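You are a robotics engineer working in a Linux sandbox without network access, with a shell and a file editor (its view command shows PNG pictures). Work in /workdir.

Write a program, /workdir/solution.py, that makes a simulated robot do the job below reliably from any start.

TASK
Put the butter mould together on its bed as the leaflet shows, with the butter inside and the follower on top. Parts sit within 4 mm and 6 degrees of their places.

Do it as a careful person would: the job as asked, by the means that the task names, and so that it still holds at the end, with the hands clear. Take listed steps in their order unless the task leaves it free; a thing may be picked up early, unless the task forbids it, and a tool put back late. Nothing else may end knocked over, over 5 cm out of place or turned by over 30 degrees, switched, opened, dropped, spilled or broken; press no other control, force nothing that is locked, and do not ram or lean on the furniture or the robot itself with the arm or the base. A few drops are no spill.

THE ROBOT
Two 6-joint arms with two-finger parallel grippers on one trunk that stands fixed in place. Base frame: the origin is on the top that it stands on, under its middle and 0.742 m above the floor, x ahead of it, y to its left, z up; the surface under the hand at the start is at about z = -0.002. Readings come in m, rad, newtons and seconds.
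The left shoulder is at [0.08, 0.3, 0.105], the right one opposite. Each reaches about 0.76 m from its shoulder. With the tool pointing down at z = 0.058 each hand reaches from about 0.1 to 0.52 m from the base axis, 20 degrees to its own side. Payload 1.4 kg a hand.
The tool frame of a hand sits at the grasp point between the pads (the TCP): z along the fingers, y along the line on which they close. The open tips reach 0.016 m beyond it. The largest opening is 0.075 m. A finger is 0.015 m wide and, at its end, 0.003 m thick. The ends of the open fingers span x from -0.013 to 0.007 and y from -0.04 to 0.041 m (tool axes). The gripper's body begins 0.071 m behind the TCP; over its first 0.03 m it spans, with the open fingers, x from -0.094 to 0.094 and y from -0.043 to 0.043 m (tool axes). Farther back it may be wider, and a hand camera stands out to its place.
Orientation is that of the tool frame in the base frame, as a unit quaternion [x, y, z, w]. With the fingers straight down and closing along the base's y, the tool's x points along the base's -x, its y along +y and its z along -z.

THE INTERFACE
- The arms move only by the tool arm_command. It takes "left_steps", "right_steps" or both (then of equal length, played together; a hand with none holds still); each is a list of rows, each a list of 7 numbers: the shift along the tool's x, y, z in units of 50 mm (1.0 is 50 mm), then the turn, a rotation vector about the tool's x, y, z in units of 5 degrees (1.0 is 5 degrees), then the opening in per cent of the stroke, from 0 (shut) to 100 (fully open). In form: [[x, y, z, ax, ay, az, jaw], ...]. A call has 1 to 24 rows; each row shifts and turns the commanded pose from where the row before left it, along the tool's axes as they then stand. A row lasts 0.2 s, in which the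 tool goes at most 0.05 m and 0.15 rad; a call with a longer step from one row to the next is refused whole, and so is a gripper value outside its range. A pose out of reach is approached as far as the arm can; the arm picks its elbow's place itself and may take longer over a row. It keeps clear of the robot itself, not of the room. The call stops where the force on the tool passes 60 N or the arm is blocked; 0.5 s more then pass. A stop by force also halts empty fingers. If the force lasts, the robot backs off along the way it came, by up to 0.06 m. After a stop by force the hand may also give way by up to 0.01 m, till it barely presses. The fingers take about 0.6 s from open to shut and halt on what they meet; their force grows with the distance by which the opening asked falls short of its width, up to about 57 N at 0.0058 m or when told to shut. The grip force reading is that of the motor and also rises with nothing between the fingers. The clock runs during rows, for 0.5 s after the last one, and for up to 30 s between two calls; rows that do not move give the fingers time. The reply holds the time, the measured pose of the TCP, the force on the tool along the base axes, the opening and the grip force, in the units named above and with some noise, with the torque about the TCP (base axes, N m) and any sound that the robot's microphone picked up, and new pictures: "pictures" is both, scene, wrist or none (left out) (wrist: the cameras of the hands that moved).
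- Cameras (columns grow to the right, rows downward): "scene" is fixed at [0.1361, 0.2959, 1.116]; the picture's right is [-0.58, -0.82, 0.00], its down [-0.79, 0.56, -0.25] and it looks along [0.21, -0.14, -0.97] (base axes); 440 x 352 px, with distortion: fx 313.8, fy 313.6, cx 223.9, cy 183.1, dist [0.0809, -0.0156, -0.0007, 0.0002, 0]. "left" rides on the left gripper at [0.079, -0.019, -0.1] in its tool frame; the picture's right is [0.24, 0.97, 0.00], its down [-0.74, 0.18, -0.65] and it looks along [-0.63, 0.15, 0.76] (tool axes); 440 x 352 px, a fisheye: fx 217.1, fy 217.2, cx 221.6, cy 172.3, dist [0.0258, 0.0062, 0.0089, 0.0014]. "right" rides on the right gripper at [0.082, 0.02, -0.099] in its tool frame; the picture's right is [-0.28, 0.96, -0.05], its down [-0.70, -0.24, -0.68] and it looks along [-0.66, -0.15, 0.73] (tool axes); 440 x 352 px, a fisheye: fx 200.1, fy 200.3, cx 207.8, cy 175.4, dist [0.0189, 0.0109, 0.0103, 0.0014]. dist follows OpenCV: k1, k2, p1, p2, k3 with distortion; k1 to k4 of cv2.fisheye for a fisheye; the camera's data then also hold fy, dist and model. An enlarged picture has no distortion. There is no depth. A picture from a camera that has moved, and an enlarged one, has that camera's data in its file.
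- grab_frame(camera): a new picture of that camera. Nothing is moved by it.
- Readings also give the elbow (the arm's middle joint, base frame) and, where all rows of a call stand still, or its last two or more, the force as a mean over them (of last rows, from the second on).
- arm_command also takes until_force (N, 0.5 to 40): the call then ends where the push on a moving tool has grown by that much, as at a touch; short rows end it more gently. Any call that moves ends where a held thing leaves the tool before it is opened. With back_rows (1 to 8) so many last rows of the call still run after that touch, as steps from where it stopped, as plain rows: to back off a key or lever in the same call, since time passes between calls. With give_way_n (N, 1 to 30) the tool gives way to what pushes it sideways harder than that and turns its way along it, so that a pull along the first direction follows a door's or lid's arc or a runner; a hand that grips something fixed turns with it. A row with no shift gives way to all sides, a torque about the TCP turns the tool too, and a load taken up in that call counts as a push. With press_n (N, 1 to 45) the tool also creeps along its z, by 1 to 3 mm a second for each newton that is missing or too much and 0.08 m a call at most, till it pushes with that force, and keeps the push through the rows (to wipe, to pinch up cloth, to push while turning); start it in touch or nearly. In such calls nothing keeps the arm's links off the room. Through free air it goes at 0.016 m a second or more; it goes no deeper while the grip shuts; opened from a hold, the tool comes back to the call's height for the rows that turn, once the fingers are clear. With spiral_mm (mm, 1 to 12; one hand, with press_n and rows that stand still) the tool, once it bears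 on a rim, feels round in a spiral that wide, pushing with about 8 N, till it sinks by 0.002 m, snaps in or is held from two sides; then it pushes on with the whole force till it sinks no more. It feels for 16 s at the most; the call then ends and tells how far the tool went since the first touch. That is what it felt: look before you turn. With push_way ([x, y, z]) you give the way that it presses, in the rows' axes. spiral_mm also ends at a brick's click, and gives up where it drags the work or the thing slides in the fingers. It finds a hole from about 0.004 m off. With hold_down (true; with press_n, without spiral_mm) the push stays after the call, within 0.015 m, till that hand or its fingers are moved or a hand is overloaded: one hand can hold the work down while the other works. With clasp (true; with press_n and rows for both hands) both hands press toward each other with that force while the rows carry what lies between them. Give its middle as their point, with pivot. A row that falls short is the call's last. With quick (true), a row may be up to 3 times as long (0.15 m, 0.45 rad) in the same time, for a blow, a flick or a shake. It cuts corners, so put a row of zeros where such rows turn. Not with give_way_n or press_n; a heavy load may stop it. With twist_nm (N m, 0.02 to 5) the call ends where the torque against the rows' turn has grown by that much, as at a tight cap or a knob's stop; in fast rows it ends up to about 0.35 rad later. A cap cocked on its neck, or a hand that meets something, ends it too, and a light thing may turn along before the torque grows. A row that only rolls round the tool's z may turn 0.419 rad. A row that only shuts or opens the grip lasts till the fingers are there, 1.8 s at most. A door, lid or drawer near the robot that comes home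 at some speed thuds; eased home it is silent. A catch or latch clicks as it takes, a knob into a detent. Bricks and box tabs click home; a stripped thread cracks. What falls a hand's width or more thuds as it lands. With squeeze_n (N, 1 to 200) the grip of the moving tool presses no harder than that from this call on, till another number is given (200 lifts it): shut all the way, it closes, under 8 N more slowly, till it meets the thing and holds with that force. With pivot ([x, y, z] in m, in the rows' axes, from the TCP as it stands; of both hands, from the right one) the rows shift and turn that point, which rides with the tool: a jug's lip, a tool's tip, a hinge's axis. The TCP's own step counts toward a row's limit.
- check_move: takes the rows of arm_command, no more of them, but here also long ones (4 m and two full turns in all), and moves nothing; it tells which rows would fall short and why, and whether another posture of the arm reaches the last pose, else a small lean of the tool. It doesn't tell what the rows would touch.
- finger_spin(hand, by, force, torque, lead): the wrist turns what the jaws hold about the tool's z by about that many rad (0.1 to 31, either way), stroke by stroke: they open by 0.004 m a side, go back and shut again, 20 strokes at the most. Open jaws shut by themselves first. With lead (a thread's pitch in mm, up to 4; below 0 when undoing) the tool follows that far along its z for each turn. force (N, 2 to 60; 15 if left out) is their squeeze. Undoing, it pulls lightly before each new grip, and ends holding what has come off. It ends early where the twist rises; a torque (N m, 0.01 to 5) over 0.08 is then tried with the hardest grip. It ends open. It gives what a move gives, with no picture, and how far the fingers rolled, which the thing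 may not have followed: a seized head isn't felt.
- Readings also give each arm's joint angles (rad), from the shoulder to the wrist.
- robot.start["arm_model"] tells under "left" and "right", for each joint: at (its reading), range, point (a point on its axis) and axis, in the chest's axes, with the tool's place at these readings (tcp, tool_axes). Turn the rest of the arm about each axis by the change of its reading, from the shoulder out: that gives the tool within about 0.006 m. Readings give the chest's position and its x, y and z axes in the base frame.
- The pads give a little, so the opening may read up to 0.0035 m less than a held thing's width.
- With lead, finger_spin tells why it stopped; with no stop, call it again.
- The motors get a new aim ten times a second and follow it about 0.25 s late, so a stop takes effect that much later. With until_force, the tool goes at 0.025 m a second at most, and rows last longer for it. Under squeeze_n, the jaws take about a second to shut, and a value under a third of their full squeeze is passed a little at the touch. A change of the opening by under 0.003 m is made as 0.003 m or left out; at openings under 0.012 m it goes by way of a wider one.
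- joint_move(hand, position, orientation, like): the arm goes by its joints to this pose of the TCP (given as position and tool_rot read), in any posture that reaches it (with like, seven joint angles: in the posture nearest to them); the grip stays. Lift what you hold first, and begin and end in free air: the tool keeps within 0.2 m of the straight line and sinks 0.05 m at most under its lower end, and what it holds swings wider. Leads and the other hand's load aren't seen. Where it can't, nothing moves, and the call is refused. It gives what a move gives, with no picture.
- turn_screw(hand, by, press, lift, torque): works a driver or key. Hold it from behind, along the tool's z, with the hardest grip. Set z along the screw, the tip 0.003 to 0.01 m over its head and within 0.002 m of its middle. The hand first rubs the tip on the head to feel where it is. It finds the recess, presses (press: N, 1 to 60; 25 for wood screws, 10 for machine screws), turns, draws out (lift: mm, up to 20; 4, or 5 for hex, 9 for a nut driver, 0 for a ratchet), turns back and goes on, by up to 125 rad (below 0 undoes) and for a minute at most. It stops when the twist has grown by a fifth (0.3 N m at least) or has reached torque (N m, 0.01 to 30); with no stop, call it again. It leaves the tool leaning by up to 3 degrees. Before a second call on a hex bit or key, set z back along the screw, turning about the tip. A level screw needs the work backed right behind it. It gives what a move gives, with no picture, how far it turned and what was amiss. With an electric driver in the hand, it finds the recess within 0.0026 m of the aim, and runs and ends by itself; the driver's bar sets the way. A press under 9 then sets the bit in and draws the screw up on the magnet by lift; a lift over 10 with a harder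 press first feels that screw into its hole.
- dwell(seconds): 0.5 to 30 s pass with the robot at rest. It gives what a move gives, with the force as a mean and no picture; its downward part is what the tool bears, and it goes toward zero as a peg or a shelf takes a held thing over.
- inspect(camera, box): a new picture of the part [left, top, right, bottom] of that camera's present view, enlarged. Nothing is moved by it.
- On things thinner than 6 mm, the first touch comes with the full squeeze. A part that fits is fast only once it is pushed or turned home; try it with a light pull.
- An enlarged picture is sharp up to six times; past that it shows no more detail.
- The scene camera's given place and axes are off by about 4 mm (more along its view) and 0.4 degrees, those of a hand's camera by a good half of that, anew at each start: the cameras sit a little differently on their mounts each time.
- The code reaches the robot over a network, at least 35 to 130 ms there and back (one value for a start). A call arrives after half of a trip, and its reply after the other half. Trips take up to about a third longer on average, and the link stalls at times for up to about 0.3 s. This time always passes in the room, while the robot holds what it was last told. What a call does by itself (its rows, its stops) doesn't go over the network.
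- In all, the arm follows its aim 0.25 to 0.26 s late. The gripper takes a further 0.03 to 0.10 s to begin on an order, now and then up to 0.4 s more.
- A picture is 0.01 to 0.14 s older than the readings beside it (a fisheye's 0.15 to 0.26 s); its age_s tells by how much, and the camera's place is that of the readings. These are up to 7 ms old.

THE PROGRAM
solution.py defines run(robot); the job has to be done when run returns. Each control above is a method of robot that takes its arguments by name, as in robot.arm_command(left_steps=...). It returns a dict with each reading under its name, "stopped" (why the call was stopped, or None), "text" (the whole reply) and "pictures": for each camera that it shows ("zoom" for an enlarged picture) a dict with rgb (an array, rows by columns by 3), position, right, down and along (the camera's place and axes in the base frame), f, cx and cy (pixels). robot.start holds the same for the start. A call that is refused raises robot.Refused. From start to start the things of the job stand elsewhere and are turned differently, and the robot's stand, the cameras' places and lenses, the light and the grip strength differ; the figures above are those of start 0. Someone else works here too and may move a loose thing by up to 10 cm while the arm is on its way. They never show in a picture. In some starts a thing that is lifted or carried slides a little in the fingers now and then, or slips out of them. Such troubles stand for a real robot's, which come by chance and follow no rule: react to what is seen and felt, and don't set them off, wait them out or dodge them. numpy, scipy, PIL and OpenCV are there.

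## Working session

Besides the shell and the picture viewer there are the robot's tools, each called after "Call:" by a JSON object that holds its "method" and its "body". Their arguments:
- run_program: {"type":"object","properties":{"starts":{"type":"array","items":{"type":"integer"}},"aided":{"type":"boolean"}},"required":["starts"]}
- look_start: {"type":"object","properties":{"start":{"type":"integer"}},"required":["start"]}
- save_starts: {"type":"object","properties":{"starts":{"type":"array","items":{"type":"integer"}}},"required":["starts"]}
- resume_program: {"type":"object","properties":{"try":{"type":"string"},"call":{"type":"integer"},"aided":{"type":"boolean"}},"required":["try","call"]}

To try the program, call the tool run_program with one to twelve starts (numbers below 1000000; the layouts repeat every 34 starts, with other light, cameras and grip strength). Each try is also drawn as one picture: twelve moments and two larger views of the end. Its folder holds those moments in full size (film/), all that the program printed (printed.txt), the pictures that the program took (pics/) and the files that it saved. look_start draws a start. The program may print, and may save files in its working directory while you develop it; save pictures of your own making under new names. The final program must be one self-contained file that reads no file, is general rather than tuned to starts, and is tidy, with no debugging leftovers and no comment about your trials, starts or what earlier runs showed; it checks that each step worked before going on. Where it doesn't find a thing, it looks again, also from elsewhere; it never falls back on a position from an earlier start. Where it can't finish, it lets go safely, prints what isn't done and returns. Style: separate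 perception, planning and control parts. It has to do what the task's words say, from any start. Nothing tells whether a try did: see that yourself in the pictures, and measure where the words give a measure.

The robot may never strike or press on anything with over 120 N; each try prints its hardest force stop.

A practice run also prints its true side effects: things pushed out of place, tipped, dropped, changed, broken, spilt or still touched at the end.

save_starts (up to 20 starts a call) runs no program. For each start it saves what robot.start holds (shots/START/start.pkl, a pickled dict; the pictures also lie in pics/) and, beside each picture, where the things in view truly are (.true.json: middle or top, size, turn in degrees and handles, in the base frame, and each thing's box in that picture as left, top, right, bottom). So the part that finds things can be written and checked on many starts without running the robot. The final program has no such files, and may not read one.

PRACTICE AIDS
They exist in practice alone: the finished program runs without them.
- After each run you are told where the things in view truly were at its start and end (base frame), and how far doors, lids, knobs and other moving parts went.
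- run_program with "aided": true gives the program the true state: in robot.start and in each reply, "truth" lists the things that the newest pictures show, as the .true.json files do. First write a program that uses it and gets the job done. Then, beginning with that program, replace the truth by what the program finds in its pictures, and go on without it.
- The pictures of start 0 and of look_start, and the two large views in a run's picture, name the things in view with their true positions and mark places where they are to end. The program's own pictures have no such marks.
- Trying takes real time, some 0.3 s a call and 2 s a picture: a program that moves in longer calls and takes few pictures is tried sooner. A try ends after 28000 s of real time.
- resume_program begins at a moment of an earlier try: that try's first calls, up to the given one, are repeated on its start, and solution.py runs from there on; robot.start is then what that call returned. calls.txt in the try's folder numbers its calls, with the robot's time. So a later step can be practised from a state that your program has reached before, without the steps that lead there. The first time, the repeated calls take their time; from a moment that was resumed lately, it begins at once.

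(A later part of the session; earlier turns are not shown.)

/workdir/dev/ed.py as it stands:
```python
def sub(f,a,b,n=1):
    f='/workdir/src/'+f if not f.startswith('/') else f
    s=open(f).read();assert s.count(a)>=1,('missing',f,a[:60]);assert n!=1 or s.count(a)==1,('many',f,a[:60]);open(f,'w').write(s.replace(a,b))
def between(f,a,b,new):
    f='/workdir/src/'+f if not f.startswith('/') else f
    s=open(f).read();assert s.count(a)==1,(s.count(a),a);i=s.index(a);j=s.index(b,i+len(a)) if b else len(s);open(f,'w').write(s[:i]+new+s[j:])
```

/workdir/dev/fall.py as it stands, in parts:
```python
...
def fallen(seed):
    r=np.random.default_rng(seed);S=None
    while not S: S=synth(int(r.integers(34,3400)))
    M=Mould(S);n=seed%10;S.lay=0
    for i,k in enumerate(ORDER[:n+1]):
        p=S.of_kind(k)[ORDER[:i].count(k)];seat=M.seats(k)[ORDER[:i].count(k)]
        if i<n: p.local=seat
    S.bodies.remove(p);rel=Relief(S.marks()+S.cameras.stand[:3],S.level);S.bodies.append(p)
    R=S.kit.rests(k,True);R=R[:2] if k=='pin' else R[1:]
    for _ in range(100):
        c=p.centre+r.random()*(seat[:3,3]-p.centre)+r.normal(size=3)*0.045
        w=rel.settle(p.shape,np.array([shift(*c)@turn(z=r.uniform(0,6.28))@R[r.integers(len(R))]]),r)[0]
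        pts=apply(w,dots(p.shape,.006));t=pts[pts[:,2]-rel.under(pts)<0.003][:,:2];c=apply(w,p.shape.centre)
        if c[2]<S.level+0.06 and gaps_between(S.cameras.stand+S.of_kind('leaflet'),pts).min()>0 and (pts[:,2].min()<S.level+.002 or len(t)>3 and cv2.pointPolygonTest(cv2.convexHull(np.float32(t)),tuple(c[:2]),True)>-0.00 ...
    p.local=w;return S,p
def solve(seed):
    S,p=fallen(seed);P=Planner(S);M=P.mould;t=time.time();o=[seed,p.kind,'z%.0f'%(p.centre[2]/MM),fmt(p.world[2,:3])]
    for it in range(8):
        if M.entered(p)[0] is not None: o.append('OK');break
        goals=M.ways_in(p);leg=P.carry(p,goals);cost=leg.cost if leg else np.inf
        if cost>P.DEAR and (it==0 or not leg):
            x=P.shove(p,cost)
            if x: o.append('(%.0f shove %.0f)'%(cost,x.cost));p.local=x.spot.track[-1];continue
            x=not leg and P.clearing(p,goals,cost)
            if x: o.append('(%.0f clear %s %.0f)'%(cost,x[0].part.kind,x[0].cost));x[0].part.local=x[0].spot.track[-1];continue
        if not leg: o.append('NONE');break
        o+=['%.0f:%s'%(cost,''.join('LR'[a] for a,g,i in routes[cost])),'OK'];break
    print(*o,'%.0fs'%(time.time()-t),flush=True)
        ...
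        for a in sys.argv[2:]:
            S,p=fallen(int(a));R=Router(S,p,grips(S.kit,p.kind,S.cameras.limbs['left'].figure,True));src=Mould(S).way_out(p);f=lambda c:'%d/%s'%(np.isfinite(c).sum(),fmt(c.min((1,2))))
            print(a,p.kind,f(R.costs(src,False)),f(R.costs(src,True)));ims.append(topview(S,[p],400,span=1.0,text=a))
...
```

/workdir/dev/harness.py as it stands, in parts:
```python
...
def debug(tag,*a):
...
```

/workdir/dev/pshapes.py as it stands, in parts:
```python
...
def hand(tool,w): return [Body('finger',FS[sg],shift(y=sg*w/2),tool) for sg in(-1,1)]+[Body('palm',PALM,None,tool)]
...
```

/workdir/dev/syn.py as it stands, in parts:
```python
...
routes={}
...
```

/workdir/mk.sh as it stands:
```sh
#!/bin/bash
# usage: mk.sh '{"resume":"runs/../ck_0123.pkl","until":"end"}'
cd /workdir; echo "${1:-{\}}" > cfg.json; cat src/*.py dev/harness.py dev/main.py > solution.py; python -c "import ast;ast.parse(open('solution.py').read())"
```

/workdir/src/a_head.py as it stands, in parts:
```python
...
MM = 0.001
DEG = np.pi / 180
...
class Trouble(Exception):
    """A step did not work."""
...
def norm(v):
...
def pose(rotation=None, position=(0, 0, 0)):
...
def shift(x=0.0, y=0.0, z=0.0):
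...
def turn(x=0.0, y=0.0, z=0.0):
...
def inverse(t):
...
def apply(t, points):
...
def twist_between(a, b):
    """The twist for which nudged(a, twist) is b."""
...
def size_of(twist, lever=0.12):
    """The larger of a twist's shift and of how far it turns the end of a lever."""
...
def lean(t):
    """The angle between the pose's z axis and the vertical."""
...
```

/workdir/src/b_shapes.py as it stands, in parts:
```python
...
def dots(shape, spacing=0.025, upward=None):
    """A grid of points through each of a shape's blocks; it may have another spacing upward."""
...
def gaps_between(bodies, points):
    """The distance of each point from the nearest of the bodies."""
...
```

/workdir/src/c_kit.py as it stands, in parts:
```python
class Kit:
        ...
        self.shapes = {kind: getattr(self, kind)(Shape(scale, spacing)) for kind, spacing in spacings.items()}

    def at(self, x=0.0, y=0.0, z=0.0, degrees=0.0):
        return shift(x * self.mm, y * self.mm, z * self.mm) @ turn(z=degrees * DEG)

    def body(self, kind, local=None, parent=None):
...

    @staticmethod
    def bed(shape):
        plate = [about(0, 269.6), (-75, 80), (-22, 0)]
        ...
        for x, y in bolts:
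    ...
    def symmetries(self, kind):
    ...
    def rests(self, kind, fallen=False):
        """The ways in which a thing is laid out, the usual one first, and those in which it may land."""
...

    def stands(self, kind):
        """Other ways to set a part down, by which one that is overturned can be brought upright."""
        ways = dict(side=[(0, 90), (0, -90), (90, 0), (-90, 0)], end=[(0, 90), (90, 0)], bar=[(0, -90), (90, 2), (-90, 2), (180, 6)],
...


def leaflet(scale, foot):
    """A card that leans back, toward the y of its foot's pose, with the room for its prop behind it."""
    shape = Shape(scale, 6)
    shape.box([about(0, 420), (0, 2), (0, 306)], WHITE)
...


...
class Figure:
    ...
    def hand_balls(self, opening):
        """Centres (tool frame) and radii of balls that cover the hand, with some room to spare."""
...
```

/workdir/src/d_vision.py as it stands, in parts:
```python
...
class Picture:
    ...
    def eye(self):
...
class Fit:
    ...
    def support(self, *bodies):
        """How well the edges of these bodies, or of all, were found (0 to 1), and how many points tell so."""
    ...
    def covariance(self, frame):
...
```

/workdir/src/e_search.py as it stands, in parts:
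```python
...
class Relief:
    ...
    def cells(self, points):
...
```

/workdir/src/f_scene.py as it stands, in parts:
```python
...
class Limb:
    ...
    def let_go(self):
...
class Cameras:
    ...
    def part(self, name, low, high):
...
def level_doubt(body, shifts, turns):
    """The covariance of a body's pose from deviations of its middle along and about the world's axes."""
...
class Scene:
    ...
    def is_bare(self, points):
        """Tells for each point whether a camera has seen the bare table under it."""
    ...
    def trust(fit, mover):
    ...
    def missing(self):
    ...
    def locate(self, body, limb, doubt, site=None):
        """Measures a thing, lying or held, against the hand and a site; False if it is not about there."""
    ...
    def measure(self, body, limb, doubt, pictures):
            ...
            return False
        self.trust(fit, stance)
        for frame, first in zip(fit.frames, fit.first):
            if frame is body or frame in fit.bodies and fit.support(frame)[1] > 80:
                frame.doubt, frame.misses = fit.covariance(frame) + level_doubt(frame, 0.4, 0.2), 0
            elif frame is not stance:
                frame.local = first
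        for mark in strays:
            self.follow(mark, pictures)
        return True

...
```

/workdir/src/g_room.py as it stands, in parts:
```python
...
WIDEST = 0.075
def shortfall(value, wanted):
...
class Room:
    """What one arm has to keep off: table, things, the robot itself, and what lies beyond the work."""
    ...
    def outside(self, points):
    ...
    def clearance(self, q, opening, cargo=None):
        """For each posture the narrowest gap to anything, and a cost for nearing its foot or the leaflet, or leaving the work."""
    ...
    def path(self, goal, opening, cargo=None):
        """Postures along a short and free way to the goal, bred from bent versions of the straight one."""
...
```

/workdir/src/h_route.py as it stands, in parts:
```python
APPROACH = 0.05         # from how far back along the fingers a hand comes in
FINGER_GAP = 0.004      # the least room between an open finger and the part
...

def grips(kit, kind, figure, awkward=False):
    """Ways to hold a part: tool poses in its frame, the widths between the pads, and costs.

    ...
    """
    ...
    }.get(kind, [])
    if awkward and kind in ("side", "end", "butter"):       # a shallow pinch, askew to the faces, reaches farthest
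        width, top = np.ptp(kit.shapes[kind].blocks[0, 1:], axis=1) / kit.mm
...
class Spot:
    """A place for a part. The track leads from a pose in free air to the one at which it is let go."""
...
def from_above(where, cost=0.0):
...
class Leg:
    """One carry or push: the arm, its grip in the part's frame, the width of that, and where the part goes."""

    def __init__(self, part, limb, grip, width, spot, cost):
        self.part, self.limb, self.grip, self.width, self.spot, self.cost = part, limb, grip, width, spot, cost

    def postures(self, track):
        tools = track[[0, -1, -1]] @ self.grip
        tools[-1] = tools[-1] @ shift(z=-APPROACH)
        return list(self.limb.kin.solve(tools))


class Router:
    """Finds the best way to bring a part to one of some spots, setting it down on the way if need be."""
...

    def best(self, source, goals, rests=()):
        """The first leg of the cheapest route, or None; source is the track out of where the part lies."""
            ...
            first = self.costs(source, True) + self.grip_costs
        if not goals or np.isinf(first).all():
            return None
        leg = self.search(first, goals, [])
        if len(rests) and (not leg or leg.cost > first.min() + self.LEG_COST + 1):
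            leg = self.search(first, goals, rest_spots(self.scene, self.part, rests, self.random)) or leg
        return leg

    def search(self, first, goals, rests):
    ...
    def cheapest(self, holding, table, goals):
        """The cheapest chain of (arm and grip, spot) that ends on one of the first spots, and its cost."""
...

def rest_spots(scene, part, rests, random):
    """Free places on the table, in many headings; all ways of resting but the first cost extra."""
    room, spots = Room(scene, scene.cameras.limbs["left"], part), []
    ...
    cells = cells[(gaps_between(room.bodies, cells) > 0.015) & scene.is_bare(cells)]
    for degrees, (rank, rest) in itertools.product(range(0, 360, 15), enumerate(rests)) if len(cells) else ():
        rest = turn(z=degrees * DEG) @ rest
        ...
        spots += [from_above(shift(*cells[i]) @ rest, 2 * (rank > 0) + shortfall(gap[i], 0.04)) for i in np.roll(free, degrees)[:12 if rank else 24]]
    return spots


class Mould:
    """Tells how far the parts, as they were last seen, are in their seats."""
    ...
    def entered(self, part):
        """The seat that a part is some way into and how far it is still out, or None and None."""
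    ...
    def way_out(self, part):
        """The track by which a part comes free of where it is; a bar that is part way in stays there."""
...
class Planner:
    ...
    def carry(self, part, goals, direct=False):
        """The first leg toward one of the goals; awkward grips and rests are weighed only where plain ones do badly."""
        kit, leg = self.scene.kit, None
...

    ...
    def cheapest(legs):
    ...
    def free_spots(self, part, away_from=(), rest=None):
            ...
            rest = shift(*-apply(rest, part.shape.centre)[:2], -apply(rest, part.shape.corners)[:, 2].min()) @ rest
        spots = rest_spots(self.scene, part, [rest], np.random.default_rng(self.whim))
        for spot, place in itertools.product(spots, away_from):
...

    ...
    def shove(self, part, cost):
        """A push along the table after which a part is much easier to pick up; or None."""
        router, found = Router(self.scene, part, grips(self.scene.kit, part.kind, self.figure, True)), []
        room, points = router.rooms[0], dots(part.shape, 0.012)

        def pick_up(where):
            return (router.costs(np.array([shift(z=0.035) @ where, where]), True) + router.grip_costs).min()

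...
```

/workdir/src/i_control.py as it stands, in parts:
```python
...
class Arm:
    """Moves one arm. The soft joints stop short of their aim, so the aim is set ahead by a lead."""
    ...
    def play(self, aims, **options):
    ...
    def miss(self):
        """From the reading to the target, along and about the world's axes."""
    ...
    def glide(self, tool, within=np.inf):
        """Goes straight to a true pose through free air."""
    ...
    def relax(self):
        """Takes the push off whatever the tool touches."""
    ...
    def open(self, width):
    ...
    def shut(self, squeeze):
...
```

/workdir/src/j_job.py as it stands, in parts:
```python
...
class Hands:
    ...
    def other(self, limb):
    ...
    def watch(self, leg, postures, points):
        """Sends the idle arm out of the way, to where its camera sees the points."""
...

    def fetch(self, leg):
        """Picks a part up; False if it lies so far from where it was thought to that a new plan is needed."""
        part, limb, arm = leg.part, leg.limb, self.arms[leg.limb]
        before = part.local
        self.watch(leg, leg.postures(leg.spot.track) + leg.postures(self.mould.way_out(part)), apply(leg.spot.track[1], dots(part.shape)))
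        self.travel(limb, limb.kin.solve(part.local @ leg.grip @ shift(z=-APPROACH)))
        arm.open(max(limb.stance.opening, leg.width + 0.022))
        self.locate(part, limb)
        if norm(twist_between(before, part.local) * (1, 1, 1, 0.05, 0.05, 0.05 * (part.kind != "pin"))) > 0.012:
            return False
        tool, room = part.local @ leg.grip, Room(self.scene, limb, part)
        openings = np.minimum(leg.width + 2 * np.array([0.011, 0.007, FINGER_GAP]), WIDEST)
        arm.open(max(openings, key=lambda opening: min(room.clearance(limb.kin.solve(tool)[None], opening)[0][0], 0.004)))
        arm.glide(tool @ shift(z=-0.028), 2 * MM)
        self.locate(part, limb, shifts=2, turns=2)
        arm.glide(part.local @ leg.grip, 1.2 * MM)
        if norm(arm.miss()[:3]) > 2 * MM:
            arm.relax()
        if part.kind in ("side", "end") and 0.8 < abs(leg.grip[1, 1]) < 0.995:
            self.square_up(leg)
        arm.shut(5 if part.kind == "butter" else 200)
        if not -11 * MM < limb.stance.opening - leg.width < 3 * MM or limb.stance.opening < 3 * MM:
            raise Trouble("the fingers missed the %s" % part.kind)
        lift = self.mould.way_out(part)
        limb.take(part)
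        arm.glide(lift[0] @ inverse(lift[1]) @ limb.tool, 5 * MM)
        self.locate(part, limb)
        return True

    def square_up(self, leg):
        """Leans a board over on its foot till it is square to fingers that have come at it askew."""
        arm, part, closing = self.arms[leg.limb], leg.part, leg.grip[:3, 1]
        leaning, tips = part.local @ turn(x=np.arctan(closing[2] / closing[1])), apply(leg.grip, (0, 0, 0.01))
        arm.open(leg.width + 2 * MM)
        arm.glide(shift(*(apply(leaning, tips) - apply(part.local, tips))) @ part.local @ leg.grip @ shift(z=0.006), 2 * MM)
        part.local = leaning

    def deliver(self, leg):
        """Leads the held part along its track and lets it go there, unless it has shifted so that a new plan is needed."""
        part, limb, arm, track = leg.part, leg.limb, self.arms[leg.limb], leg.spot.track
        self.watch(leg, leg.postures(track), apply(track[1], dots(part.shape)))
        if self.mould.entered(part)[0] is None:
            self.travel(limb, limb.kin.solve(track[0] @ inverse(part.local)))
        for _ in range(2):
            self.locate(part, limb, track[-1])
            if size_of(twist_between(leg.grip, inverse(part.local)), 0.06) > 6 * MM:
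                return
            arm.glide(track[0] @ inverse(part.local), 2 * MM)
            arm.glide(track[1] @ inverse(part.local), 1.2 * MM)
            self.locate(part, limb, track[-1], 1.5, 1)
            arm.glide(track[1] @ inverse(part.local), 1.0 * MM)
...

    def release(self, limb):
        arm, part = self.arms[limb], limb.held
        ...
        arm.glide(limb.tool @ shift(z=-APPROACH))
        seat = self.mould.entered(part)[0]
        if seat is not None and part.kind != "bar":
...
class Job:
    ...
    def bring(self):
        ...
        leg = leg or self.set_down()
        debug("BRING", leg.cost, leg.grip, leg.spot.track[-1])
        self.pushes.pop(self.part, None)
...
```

```bash
cd /workdir && cat > /tmp/e.py <<'EOF'
exec(open('/workdir/dev/ed.py').read())
between('c_kit.py','''
    def stands(self, kind):''','\n\ndef leaflet','')
between('h_route.py','def grips(kit','    if awkward and kind in','''def grips(kit, kind, figure, need=0):
    """Ways to hold a part: tool poses in its frame, the widths between the pads, and costs.

    Each fan of grips is given by the middle of the pads, the closing axis, the width along that, the usual
    direction of the fingers, the degrees that they may swing either way about the axis, and a cost.
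    A need of 1 adds awkward grips for parts that lie far off or hemmed in, and 2 those for overturned parts.
    """
    x, y, z = np.eye(3)
    knob = [np.array([np.sin(a), np.cos(a), 0]) for a in np.arange(6) * np.pi / 6]
    fans = {
        "side": [((along, 0, 44), y, 16, -z, 70, abs(along) / 80) for along in (0, -25, 25)],
        "end": [((along, 0, 41), y, 12, -z, 60, abs(along) / 60) for along in (0, -8, 8)],
        "bar": [((-1, 0, 12), y, 26, -z, 60, 0), ((-5, 0, 14), y, 26, -z, 60, 0.2), ((36, 0, 10), y, 18, -z, 50, 0.8),
                ((0, 0, 23), x, 24, -z, 60, 0.8)],
        "pin": [((0, 0, 0), y, 18, -z, 120, 0)],
        "butter": [((0, 0, height), y, 53, -z, 40, cost) for height, cost in ((36, 0), (40, 0.1), (43, 0.4))],
        "follower": [((0, 0, 45), axis, 30, -z, 60, 0) for axis in knob],
        "block": [((along, 0, 0), axis, width, -x, 130, along / 50) for along in (0, 20) for axis, width in ((y, 44), (z, 32))],
    }[kind] + (need > 0) * {
        "side": [((along, 0, 48), y, 16, -z, 70, 1.5) for along in (-55, 55)],
        "end": [((along, 0, 43), y, 12, -z, 70, 1) for along in (-18, 18)],
        "bar": [((along, 0, 10), y, 18, -z, 60, 1.2) for along in (60, 85)],
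        "pin": [((0, 0, -22), z, 60, x, 0, 2), ((0, 0, -24), y, 7, x, 40, 2)],
        "butter": [((along, 0, 28), y, 53, -z, 70, 0.8 + along / 10) for along in (0, 10, 20)],
        "follower": [((0, 0, 45), axis, 30, -z, 120, 1) for axis in knob],
    }.get(kind, []) + (need > 1) * {
        "side": [((along, 0, 33), z, 66, y, 170, (along / 45) ** 2) for along in (0, -30, 30, -72, 72)]
                + [((along, 0, 20), y, 16, z, 60, abs(along) / 40) for along in (0, -55, 55)]
                + [((sign * 85, 0, 33), y, 16, -sign * x, 80, 3) for sign in (-1, 1)],
        "end": [((along, 0, 29), z, 58, y, 170, 0) for along in (0, 12, 24)] + [((22, 0, 29), y, 12, -x, 60, 0), ((0, 0, 12), x, 68.4, y, 60, 1)],
        "bar": [((along, 0, 6), axis, width, usual, 170, 0) for along in (40, 70, 100) for axis, width, usual in ((y, 18, z), (z, 12, y))]
               + [((0, 0, 11), y, 26, z, 120, 0), ((0, 0, 12), z, 24, y, 170, 0)],
        "pin": [((0, 0, -38), y, 7, x + z, 50, 0)],
        "butter": [((along, 0, 23), axis, width, -x, 130, along / 10) for along in (0, 20) for axis, width in ((y, 53), (z, 46))],
        "follower": [((along, 0, 7), y, 55.8, z, 170, along / 40) for along in (0, 30)] + [((36, 0, 9), z, 18, -x, 120, 1)],
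    }.get(kind, [])
''')
sub('h_route.py','    if awkward and kind in','    if need and kind in')
sub('h_route.py','''    """One carry or push: the arm, its grip in the part's frame, the width of that, and where the part goes."""

    def __init__(self, part, limb, grip, width, spot, cost):
        self.part, self.limb, self.grip, self.width, self.spot, self.cost = part, limb, grip, width, spot, cost
''','''    """One carry or push: the arm, its grip in the part's frame, the width of that, and where the part goes.

    If the other hand is to take the part there, in the air, the relay is the leg of that hand.
    """

    def __init__(self, part, limb, grip, width, spot, cost, relay=None):
        self.part, self.limb, self.grip, self.width, self.spot, self.cost, self.relay = part, limb, grip, width, spot, cost, relay
''')
between('h_route.py','    def best(self, source','        if not goals or np.isinf','''    def pick_ups(self, source):
        """The costs of coming to hold the part; source is the track out of where it lies."""
        if not self.holder:
            return self.costs(source, True) + self.grip_costs
        costs = np.full((2, len(self.turns), len(self.grips)), np.inf)
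        costs[self.limbs.index(self.holder), 0, -1] = 0
        return costs

    def best(self, source, goals, rests=()):
        """The first leg of the cheapest route, or None."""
        first = self.pick_ups(source)
''')
sub('h_route.py','''def rest_spots(scene, part, rests, random):
    """Free places on the table, in many headings; all ways of resting but the first cost extra."""''','''class Relay:
    """Plans how an overturned part is picked up and passed to the other hand, which takes it from its top."""

    COST = 5.0

    def __init__(self, scene, part, figure, whim):
        self.scene, self.part, self.figure = scene, part, figure
        self.giver, self.taker = (Router(scene, part, grips(scene.kit, part.kind, figure, need), whim) for need in (2, 1))
        self.takes = (self.taker.turns[:, None] @ self.taker.grips).reshape(-1, 4, 4)
        self.widths = np.tile(self.taker.widths, len(self.taker.turns))
        self.take_costs = self.taker.grip_costs + 1.5 * slants(scene.kit, part.kind, self.taker.grips) ** 4
        self.take_costs[np.abs(self.taker.grips[:, 2, 1]) > 0.01] = np.inf

    @staticmethod
    def crowding(apart, radii, others):
        """A cost from the distances between two sets of balls; the larger they are, the more room they need."""
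        gap = (apart - 1.35 * (radii[:, None] + others)).min((-2, -1))
        return np.where(gap > 0.002, 3 * shortfall(gap, 0.02), np.inf)

    def pair_costs(self, grip):
        """For one grip of the giving hand, the cost of having the other hand at each of its own."""
        mine, costs = self.figure.hand_balls(self.giver.widths[grip] + 0.008), np.zeros(len(self.takes))
        for width in np.unique(self.widths):
            balls, takes = self.figure.hand_balls(min(width + 0.016, WIDEST)), self.takes[self.widths == width]
            centres = balls[:, :3] @ takes[:, :3, :3].swapaxes(1, 2) + takes[:, None, :3, 3]
            apart = cdist(centres.reshape(-1, 3), apply(self.giver.grips[grip], mine[:, :3]))
            costs[self.widths == width] = self.crowding(apart.reshape(len(takes), len(balls), -1), balls[:, 3], mine[:, 3])
        return costs

    def meeting_places(self):
        """Poses of the part between the arms, with costs: it is best held low, free and not over the bed."""
        random, points, bodies = self.giver.random, dots(self.part.shape), self.giver.rooms[0].bodies
        for rotation in Rotation.random(500, random).as_matrix():
            middle = random.uniform((0.2, -0.14, 0.08), (0.46, 0.14, 0.2))
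            where = pose(rotation, middle) @ shift(*-self.part.shape.centre)
            gap = min(gaps_between(bodies, apply(where, points)).min(), apply(where, points)[:, 2].min())
            if gap > 0.04:
                yield where, 8 * middle[2] + 1.5 * shortfall(gaps_between([self.scene.bed], middle[None] * (1, 1, 0))[0], 0.08)

    def best(self, source):
        first = self.giver.pick_ups(source)
        picks = first.min(1)
        some = np.argsort(picks.min(0))[:min(40, np.isfinite(picks.min(0)).sum())]
        pairs, options, legs = np.array([self.pair_costs(grip) for grip in some]), [], []
        for where, cost in self.meeting_places() if len(some) else ():
            gives = (self.giver.costs(where[None], False)[:, 0] + picks)[:, some]
            takes = (self.taker.costs(where[None], False) + self.take_costs)[::-1].reshape(2, 1, -1)
            totals = gives[:, :, None] + pairs + takes + cost
            options.append((totals.min(), where, *np.unravel_index(totals.argmin(), totals.shape)))
        for cost, where, arm, grip, take in sorted(options, key=lambda option: option[0])[:30]:
            grip, rooms = some[grip], self.giver.rooms[::1 - 2 * arm]
            holds = (self.giver.grips[grip], self.giver.widths[grip]), (self.takes[take], self.widths[take])
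            postures = [room.limb.kin.solve(where @ tool)[None] for room, (tool, _) in zip(rooms, holds)]
            (mine, radii), (theirs, others) = (room.balls(q, width) for room, q, (_, width) in zip(rooms, postures, holds))
            cost += self.crowding(cdist(mine[0], theirs[0]), radii, others) + self.COST
            cost += sum(10 * shortfall(gap[0], 0.03) + out[0] for gap, out in (room.clearance(q, WIDEST) for room, q in zip(rooms, postures)))
            taken = self.giver.turns[first[arm, :, grip].argmin()]
            spot, leg = Spot([where @ inverse(taken)] * 2), None
            for room, (tool, width) in zip(rooms[::-1], holds[::-1]):
                leg = Leg(self.part, room.limb, taken @ tool, width, spot, cost, leg)
            legs += [leg] * bool(np.isfinite(cost))
        return min(legs, key=lambda leg: leg.cost, default=None)


def slants(kit, kind, tools):
    """For tool poses in a part's frame, how far from straight down they point when the part rests as usual."""
    ups = (kit.rests(kind)[0] @ kit.symmetries(kind))[:, 2, :3]
    return np.arccos(np.clip(-tools[..., :3, 2] @ ups.T, -1, 1).max(-1))


def rest_spots(scene, part, rest, random):
    """Free places on the table, in many headings, for a part that rests in the given way."""''')
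between('h_route.py','    for degrees, (rank, rest) in itertools','    return spots\n\n\nclass Mould','''    for degrees in range(0, 360, 15) if len(cells) else ():
        turned = turn(z=degrees * DEG) @ rest
        points = cells[:, None] + apply(turned, dots(part.shape))
        gap = gaps_between(room.bodies, points.reshape(-1, 3)).reshape(len(cells), -1).min(1)
        free = np.flatnonzero((gap > 0.012) & (scene.is_bare(points).mean(1) > 0.9) & (room.outside(points).max(1) < 0.02))
        spots += [from_above(shift(*cells[i]) @ turned, shortfall(gap[i], 0.04)) for i in np.roll(free, degrees)[:24]]
''')
sub('h_route.py','def best(self, source, goals, rests=()):','def best(self, source, goals, direct=True):')
sub('h_route.py','''        if len(rests) and (not leg or leg.cost > first.min() + self.LEG_COST + 1):
            leg = self.search(first, goals, rest_spots(self.scene, self.part, rests, self.random)) or leg''','''        if not direct and (not leg or leg.cost > first.min() + self.LEG_COST + 1):
            rest = self.scene.kit.rests(self.part.kind)[0]
            leg = self.search(first, goals, rest_spots(self.scene, self.part, rest, self.random)) or leg''')
sub('h_route.py','rest_spots(self.scene, part, [rest], np','rest_spots(self.scene, part, rest, np')
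between('h_route.py','''        """The first leg toward one of the goals; awkward''','    @staticmethod\n    def cheapest(legs)','''        """The first leg toward one of the goals; awkward means are weighed only where the plain ones do badly."""
        source, leg = self.mould.way_out(part), None
        for need in (0, 1):
            if not leg or leg.cost > self.DEAR - 1:
                router = Router(self.scene, part, grips(self.scene.kit, part.kind, self.figure, need), self.whim)
                leg = self.cheapest([leg, router.best(source, goals, direct)])
        if not direct and (not leg or leg.cost > self.DEAR + 3) and self.overturned(part):
            leg = self.cheapest([leg, Relay(self.scene, part, self.figure, self.whim).best(source)])
        return leg

    def overturned(self, part):
        """Tells whether a part lies, or is held, so that it cannot well be set down in the usual way."""
        return slants(self.scene.kit, part.kind, inverse(part.local) @ turn(x=0 if part.parent else np.pi)) > (1.05 if part.parent else 0.6)

''')
sub('h_route.py','''grips(self.scene.kit, part.kind, self.figure, True)), []''','''grips(self.scene.kit, part.kind, self.figure, 1 + self.overturned(part))), []''')
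sub('h_route.py','''(router.costs(np.array([shift(z=0.035) @ where, where]), True) + router.grip_costs).min()''','''router.pick_ups(np.array([shift(z=0.035) @ where, where])).min()''')
sub('/workdir/dev/fall.py',"''.join('LR'[a] for a,g,i in routes[cost]))","leg.limb.hand[0]+'relay' if leg.relay else ''.join('LR'[a] for a,g,i in routes[cost]))")
sub('/workdir/dev/fall.py',"figure,True)","figure,2)")
sub('/workdir/dev/fall.py',"while not S: S=","while not S or S.missing(): S=")
EOF
python /tmp/e.py; export OMP_NUM_THREADS=1 OPENBLAS_NUM_THREADS=1; (timeout 500 python dev/fall.py $(seq 0 29) > /tmp/f1.txt 2>&1 &) ; timeout 500 python dev/fall.py $(seq 30 59) > /tmp/f2.txt 2>&1; sleep 20; cat /tmp/f1.txt /tmp/f2.txt | sed 's/\[.*\]//' | paste - - -
```

```text
Traceback (most recent call last):	  File "/workdir/dev/fall.py", line 40, in <module>	    for a in sys.argv: solve(int(a))
  File "/workdir/src/h_route.py", line 449, in shove	    router, found = Router(self.scene, part, grips(self.scene.kit, part.kind, self.figure, 1 + self.overturned(part))), 	                                             ~~~~~^^^^^^^^^^^^^^^^^^^^^^^^^^^^^^^^^^^^^^^^^^^^^^^^^^^^^^^^^^^^^^^^^^^
  File "/workdir/src/h_route.py", line 26, in grips	    } + (need > 0) * {	              ~~~~~~~~~~~^~~
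        "side": ,	        ~~~~~~~~~~~~~~~~~~~~~~~~~~~~~~~~~~~~~~~~~~~~~~~~~~~~~~~~~~~~~~~~~~~~~~	    ...<5 lines>...
30 side z43  3:L OK 0s	Traceback (most recent call last):	  File "/workdir/dev/fall.py", line 40, in <module>
    for a in sys.argv: solve(int(a))	                           ~~~~~^^^^^^^^	  File "/workdir/dev/fall.py", line 25, in solve
    x=P.shove(p,cost)	  File "/workdir/src/h_route.py", line 449, in shove	    router, found = Router(self.scene, part, grips(self.scene.kit, part.kind, self.figure, 1 + self.overturned(part))), 
                                             ~~~~~^^^^^^^^^^^^^^^^^^^^^^^^^^^^^^^^^^^^^^^^^^^^^^^^^^^^^^^^^^^^^^^^^^^	  File "/workdir/src/h_route.py", line 26, in grips	    } + (need > 0) * {
              ~~~~~~~~~~~^~~	        "side": ,	        ~~~~~~~~~~~~~~~~~~~~~~~~~~~~~~~~~~~~~~~~~~~~~~~~~~~~~~~~~~~~~~~~~~~~~~
    ...<5 lines>...	    }.get(kind, ) + (need > 1) * {	    ~~~~~~~~~~~~~~~
TypeError: can't multiply sequence by non-int of type 'numpy.bool'		
```

```bash
cd /workdir && cat > /tmp/e.py <<'EOF'
exec(open('/workdir/dev/ed.py').read())
sub('h_route.py','''        return slants(self.scene.kit, part.kind, inverse(part.local) @ turn(x=0 if part.parent else np.pi)) > (1.05 if part.parent else 0.6)''',
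'''        down, limit = (np.eye(4), 60 * DEG) if part.parent else (turn(x=np.pi), 35 * DEG)
        return bool(slants(self.scene.kit, part.kind, inverse(part.local) @ down) > limit)''')
EOF
python /tmp/e.py; export OMP_NUM_THREADS=1 OPENBLAS_NUM_THREADS=1; (timeout 500 python dev/fall.py $(seq 0 29) > /tmp/f1.txt 2>&1 &) ; timeout 500 python dev/fall.py $(seq 30 59) > /tmp/f2.txt 2>&1; sleep 20; cat /tmp/f1.txt /tmp/f2.txt | sed 's/\[[-0-9. ]*\]//' | paste - - -
```

```text
0 side z23  11:rrelay OK 1s	1 side z24  8:rrelay OK 1s	2 end z18  13:rrelay OK 2s
3 end z48  9:rrelay OK 16s	4 bar z17  11:lrelay OK 1s	5 bar z26  (21 shove 1) 12:rrelay OK 3s
6 pin z4  8:L OK 1s	7 pin z20  5:RL OK 1s	8 butter z40  2:L OK 0s
9 follower z18  8:lrelay OK 2s	10 side z53  4:R OK 0s	11 side z32  7:R OK 0s
12 end z45  7:RL OK 11s	13 end z31  4:RR OK 1s	14 bar z-0  11:rrelay OK 1s
15 bar z-0  9:lrelay OK 1s	16 pin z44  7:lrelay OK 12s	17 pin z23  7:lrelay OK 12s
18 butter z20  12:lrelay OK 2s	19 follower z23  10:rrelay OK 2s	20 side z51  0:R OK 0s
21 side z43  10:lrelay OK 1s	22 end z11  13:rrelay OK 2s	23 end z47  7:LL OK 2s
24 bar z10  8:lrelay OK 10s	25 bar z6  6:RL OK 1s	26 pin z10  4:L OK 0s
27 pin z22  7:rrelay OK 12s	28 butter z27  13:lrelay OK 2s	29 follower z29  8:lrelay OK 1s
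30 side z43  3:L OK 0s	31 side z17  8:rrelay OK 1s	32 end z20  14:lrelay OK 1s
33 end z18  11:lrelay OK 2s	34 bar z28  10:lrelay OK 5s	35 bar z7  11:rrelay OK 1s
36 pin z24  7:lrelay OK 12s	37 pin z32  7:lrelay OK 2s	38 butter z44  8:lrelay OK 13s
39 follower z24  8:lrelay OK 11s	40 side z27  10:rrelay OK 1s	41 side z44  8:rrelay OK 1s
42 end z43  9:lrelay OK 15s	43 end z50  3:LL OK 1s	44 bar z9  9:RL OK 9s
45 bar z10  9:rrelay OK 1s	46 pin z47  7:RL OK 2s	47 pin z24  7:rrelay OK 12s
48 butter z18  14:lrelay OK 2s	49 follower z21  10:R OK 2s	50 side z27  10:lrelay OK 1s
51 side z28  9:rrelay OK 1s	52 end z57  5:LL OK 6s	53 end z11  10:rrelay OK 2s
54 bar z29  10:lrelay OK 8s	55 bar z21  11:lrelay OK 1s	56 pin z6  4:LR OK 1s
57 pin z23  7:lrelay OK 11s	58 butter z41  12:rrelay OK 2s	59 follower z21  4:L OK 0s
```

```bash
cd /workdir && cat > /tmp/e.py <<'EOF'
exec(open('/workdir/dev/ed.py').read())
between('j_job.py','    def fetch(self, leg):','    def square_up(','''    def fetch(self, leg):
        """Picks a part up; False if it lies so far from where it was thought to that a new plan is needed."""
        part, limb = leg.part, leg.limb
        self.watch(leg, leg.postures(leg.spot.track) + leg.postures(self.mould.way_out(part)), apply(leg.spot.track[1], dots(part.shape)))
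        if not self.grasp(leg):
            return False
        lift = self.mould.way_out(part)
        limb.take(part)
        self.arms[limb].glide(lift[0] @ inverse(lift[1]) @ limb.tool, 5 * MM)
        self.locate(part, limb)
        return True

    def grasp(self, leg):
        """Closes in on a part, looking on the way, and shuts the fingers on it; False if it has moved too far."""
        part, limb, arm = leg.part, leg.limb, self.arms[leg.limb]
        planned, room = part.world @ leg.grip, Room(self.scene, limb, part)
        openings = np.minimum(leg.width + 2 * np.array([0.011, 0.007, FINGER_GAP]), WIDEST)
        self.travel(limb, limb.kin.solve(planned @ shift(z=-APPROACH)))
        arm.open(max(limb.stance.opening, openings[0]))
        for back, shifts, turns, within in ((0.028, 4, 3, 2 * MM), (0, 2, 2, 1.2 * MM)):
            self.locate(part, limb, shifts=shifts, turns=turns)
            tool = part.world @ leg.grip
            if size_of(twist_between(planned, tool), 0.05) > 0.012:
                return False
            arm.open(max(openings, key=lambda opening: min(room.clearance(limb.kin.solve(tool)[None], opening)[0][0], 0.004)))
            if not back and limb.stance.opening < leg.width + 2 * FINGER_GAP:
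                arm.glide(tool @ shift(z=-0.02), 0.7 * MM)
            arm.glide(tool @ shift(z=-back), within)
        if norm(arm.miss()[:3]) > 2 * MM:
            arm.relax()
        if part.kind in ("side", "end") and 0.8 < abs(leg.grip[1, 1]) < 0.995 and lean(part.world) < 15 * DEG:
            self.square_up(leg)
        arm.shut(5 if part.kind == "butter" else 200)
        if not -11 * MM < limb.stance.opening - leg.width < 3 * MM or limb.stance.opening < 3 * MM:
            raise Trouble("the fingers missed the %s" % part.kind)
        return True

''')
between('j_job.py','    def deliver(self, leg):','''            arm.glide(track[0] @ inverse(part.local), 2 * MM)''','''    def deliver(self, leg):
        """Leads the held part along its track and lets it go there, unless it has shifted so that a new plan is needed."""
        part, limb, arm, track = leg.part, leg.limb, self.arms[leg.limb], leg.spot.track
        self.watch(leg, leg.postures(track), apply(track[1], dots(part.shape)))
        if self.mould.entered(part)[0] is None:
            self.travel(limb, limb.kin.solve(track[0] @ inverse(part.local)))
        for _ in range(2):
            self.locate(part, limb, track[-1])
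            if size_of(twist_between(leg.grip, inverse(part.local)), 0.06) > 6 * MM:
                return None
            if leg.relay:
                return self.take_over(leg.relay)
''')
between('j_job.py','    def release(self, limb):','''        seat = self.mould.entered(part)[0]''','''    def take_over(self, leg):
        """Takes a part out of the other hand."""
        giver = self.other(leg.limb)
        if self.grasp(leg):
            giver.let_go()
            leg.limb.take(leg.part)
            self.withdraw(giver)
            self.locate(leg.part, leg.limb)

    def withdraw(self, limb):
        self.arms[limb].open(limb.stance.opening + 2 * FINGER_GAP + 2 * MM)
        self.arms[limb].glide(limb.tool @ shift(z=-APPROACH))

    def release(self, limb):
        part = limb.held
        limb.let_go()
        self.withdraw(limb)
''')
sub('j_job.py','''debug("BRING", leg.cost,''','''debug("BRING", bool(leg.relay), leg.cost,''')
sub('f_scene.py','''        self.trust(fit, stance)
        for frame, first in zip(fit.frames, fit.first):
            if frame is body or frame in fit.bodies and fit.support(frame)[1] > 80:
                frame.doubt, frame.misses = fit.covariance(frame) + level_doubt(frame, 0.4, 0.2), 0
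            elif frame is not stance:
''','''        for frame, first in zip(fit.frames, fit.first):
            if frame is stance or frame is body.parent:
                self.trust(fit, frame)
            elif frame is body or frame in fit.bodies and fit.support(frame)[1] > 80:
                frame.doubt, frame.misses = fit.covariance(frame) + level_doubt(frame, 0.4, 0.2), 0
            else:
''')
EOF
python /tmp/e.py; cat > dev/h_drop.py <<'EOF'
todo=list(cfg.get('drop','side end bar pin butter follower').split());rng=np.random.default_rng(int(os.getcwd().split('start')[-1])+cfg.get('seed',0));orig=Arm.travel
def travel(self,path,pace=1.0):
    p=self.limb.held
    if p and p.kind in todo:
        todo.remove(p.kind);orig(self,path[:int(rng.uniform(15,42))],pace);debug('DROP',p.kind,p.world)
        self.open(WIDEST);self.play([self.aim]*3);self.shut(200);raise Trouble('dev drop')
    orig(self,path,pace)
Arm.travel=travel
EOF
./mk.sh '{"hook":"h_drop.py","cap":2400}'
```

```text
(no output)
```

Call:
{"method": "run_program", "body": {"starts": [343,345,347], "aided": true}}

```text
start 343: the program ran to its end; ended at 1090 s after 1079 calls; force stops 0; side effects: none; picture: runs/025_start343/film.png
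truly, at the start (base frame, m): long mould side middle [0.465, 0.093, 0.032], turned -98.0 degrees; short mould end middle [0.409, 0.159, 0.028], turned -98.0 degrees; tie bar middle [0.395, -0.252, 0.005], turned -83.0 degrees; brass pin middle [0.397, -0.158, -0.001], turned 79.0 degrees; long mould side middle [0.518, 0.086, 0.032], turned -98.0 degrees; short mould end middle [0.393, 0.044, 0.028], turned 82.0 degrees; tie bar middle [0.422, -0.079, 0.005], turned 75.0 degrees; brass pin middle [0.249, -0.069, -0.001], turned 73.0 degrees; butter pat middle [0.448, 0.305, 0.024], turned -100.0 degrees; knobbed follower middle [0.308, 0.368, 0.02], turned -72.0 degrees; marble slab middle [0.427, 0.369, -0.004], turned -100.0 degrees; buttermilk jug middle [0.542, -0.431, 0.097], turned 55.0 degrees; board holder middle [0.459, 0.094, 0.002], turned -98.0 degrees; butter mould leaflet middle [0.722, 0.387, 0.123], turned -99.0 degrees; pin holder middle [0.123, -0.028, 0.015], turned -104.0 degrees
truly, at the end (base frame, m): long mould side middle [0.32, 0.122, 0.042], turned 75.0 degrees; short mould end middle [0.298, 0.19, 0.046], turned 165.0 degrees; tie bar middle [0.232, -0.197, 0.005], turned -105.0 degrees; brass pin middle [0.409, -0.175, 0.0], turned 100.0 degrees; long mould side middle [0.245, 0.141, 0.042], turned -104.0 degrees; short mould end middle [0.267, 0.072, 0.046], turned 166.0 degrees; tie bar middle [0.262, 0.047, 0.051], turned -104.0 degrees; brass pin middle [0.249, -0.069, -0.001], turned 74.0 degrees; butter pat middle [0.448, 0.305, 0.024], turned -100.0 degrees; knobbed follower middle [0.308, 0.368, 0.02], turned -72.0 degrees; marble slab middle [0.427, 0.369, -0.004], turned -100.0 degrees; buttermilk jug middle [0.542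, -0.431, 0.097], turned 55.0 degrees; pin holder middle [0.123, -0.028, 0.015], turned -104.0 degrees
1073 Trouble('the hands cannot get at what comes next')
Not in place: bar, pin, butter, follower.

start 345: the program ran to its end; ended at 2147 s after 2336 calls; force stops 0; side effects: bm pins was pushed out of place; picture: runs/025_start345/film.png
truly, at the start (base frame, m): long mould side middle [0.5, -0.03, 0.03], turned -84.0 degrees; short mould end middle [0.431, 0.019, 0.025], turned 96.0 degrees; tie bar middle [0.477, -0.229, 0.003], turned 50.0 degrees; brass pin middle [0.162, -0.123, -0.002], turned -119.0 degrees; long mould side middle [0.551, -0.025, 0.03], turned -84.0 degrees; short mould end middle [0.443, -0.092, 0.025], turned 96.0 degrees; tie bar middle [0.406, -0.312, 0.003], turned -106.0 degrees; brass pin middle [0.191, -0.314, -0.002], turned 164.0 degrees; butter pat middle [0.233, 0.228, 0.014], turned -22.0 degrees; knobbed follower middle [0.14, 0.022, 0.018], turned 79.0 degrees; marble slab middle [0.387, 0.192, -0.005], turned -70.0 degrees; butter mould leaflet middle [0.633, 0.335, 0.113], turned -93.0 degrees; pin holder middle [0.151, -0.174, 0.007], turned -66.0 degrees; board holder middle [0.494, -0.03, 0.0], turned -84.0 degrees; buttermilk jug middle [0.707, -0.498, 0.096], turned 117.0 degrees
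truly, at the end (base frame, m): long mould side middle [0.329, -0.036, 0.039], turned 92.0 degrees; short mould end middle [0.295, -0.097, 0.043], turned 2.0 degrees; tie bar middle [0.293, -0.121, 0.048], turned -87.0 degrees; brass pin middle [0.35, -0.117, 0.034], turned 3.0 degrees; long mould side middle [0.254, -0.039, 0.039], turned -87.0 degrees; short mould end middle [0.29, 0.022, 0.043], turned 2.0 degrees; tie bar middle [0.286, 0.046, 0.048], turned -88.0 degrees; brass pin middle [0.343, 0.048, 0.034], turned 175.0 degrees; butter pat middle [0.289, -0.041, 0.037], turned 92.0 degrees; knobbed follower middle [0.286, -0.006, 0.099], turned -30.0 degrees; marble slab middle [0.39, 0.196, -0.005], turned -68.0 degrees; board holder middle [0.494, -0.03, 0.0], turned -84.0 degrees; butter mould leaflet middle [0.633, 0.335, 0.113], turned -93.0 degrees; pin holder middle [0.114, 0.14, 0.007], turned 8.0 degrees
Not in place: follower.

start 347: the program ran to its end; ended at 1598 s after 1984 calls; force stops 0; side effects: bm butter broken; picture: runs/025_start347/film.png
truly, at the start (base frame, m): long mould side middle [0.511, -0.026, 0.031], turned -91.0 degrees; short mould end middle [0.453, 0.027, 0.027], turned 89.0 degrees; tie bar middle [0.154, 0.003, 0.006], turned 121.0 degrees; brass pin middle [0.511, -0.213, 0.002], turned -176.0 degrees; long mould side middle [0.558, -0.027, 0.031], turned -91.0 degrees; short mould end middle [0.451, -0.076, 0.027], turned 89.0 degrees; tie bar middle [0.406, -0.323, 0.006], turned -80.0 degrees; brass pin middle [0.343, -0.209, 0.002], turned -113.0 degrees; butter pat middle [0.365, 0.295, 0.021], turned 123.0 degrees; knobbed follower middle [0.181, 0.225, 0.02], turned -136.0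 degrees; marble slab middle [0.34, 0.186, -0.001], turned -151.0 degrees; butter mould leaflet middle [0.634, 0.324, 0.133], turned -93.0 degrees; pin holder middle [0.196, -0.21, 0.01], turned -98.0 degrees; board holder middle [0.505, -0.026, 0.003], turned -91.0 degrees; buttermilk jug middle [0.673, -0.546, 0.1], turned 147.0 degrees
truly, at the end (base frame, m): long mould side middle [0.336, -0.027, 0.039], turned 90.0 degrees; short mould end middle [0.301, 0.028, 0.043], turned 180.0 degrees; tie bar middle [0.3, -0.105, 0.048], turned -90.0 degrees; brass pin middle [0.353, -0.105, 0.035], turned 90.0 degrees; long mould side middle [0.267, -0.027, 0.039], turned -90.0 degrees; short mould end middle [0.301, -0.082, 0.043], turned 0.0 degrees; tie bar middle [0.299, 0.051, 0.048], turned -89.0 degrees; brass pin middle [0.352, 0.052, 0.035], turned 134.0 degrees; butter pat middle [0.306, -0.03, 0.037], turned 90.0 degrees; knobbed follower middle [0.326, 0.05, 0.096], turned -89.0 degrees; pin holder middle [0.196, -0.21, 0.01], turned -98.0 degrees; marble slab middle [0.34, 0.186, -0.001], turned -151.0 degrees; board holder middle [0.505, -0.025, 0.003], turned -91.0 degrees; butter mould leaflet middle [0.634, 0.324, 0.133], turned -93.0 degrees
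Not in place: follower.
```

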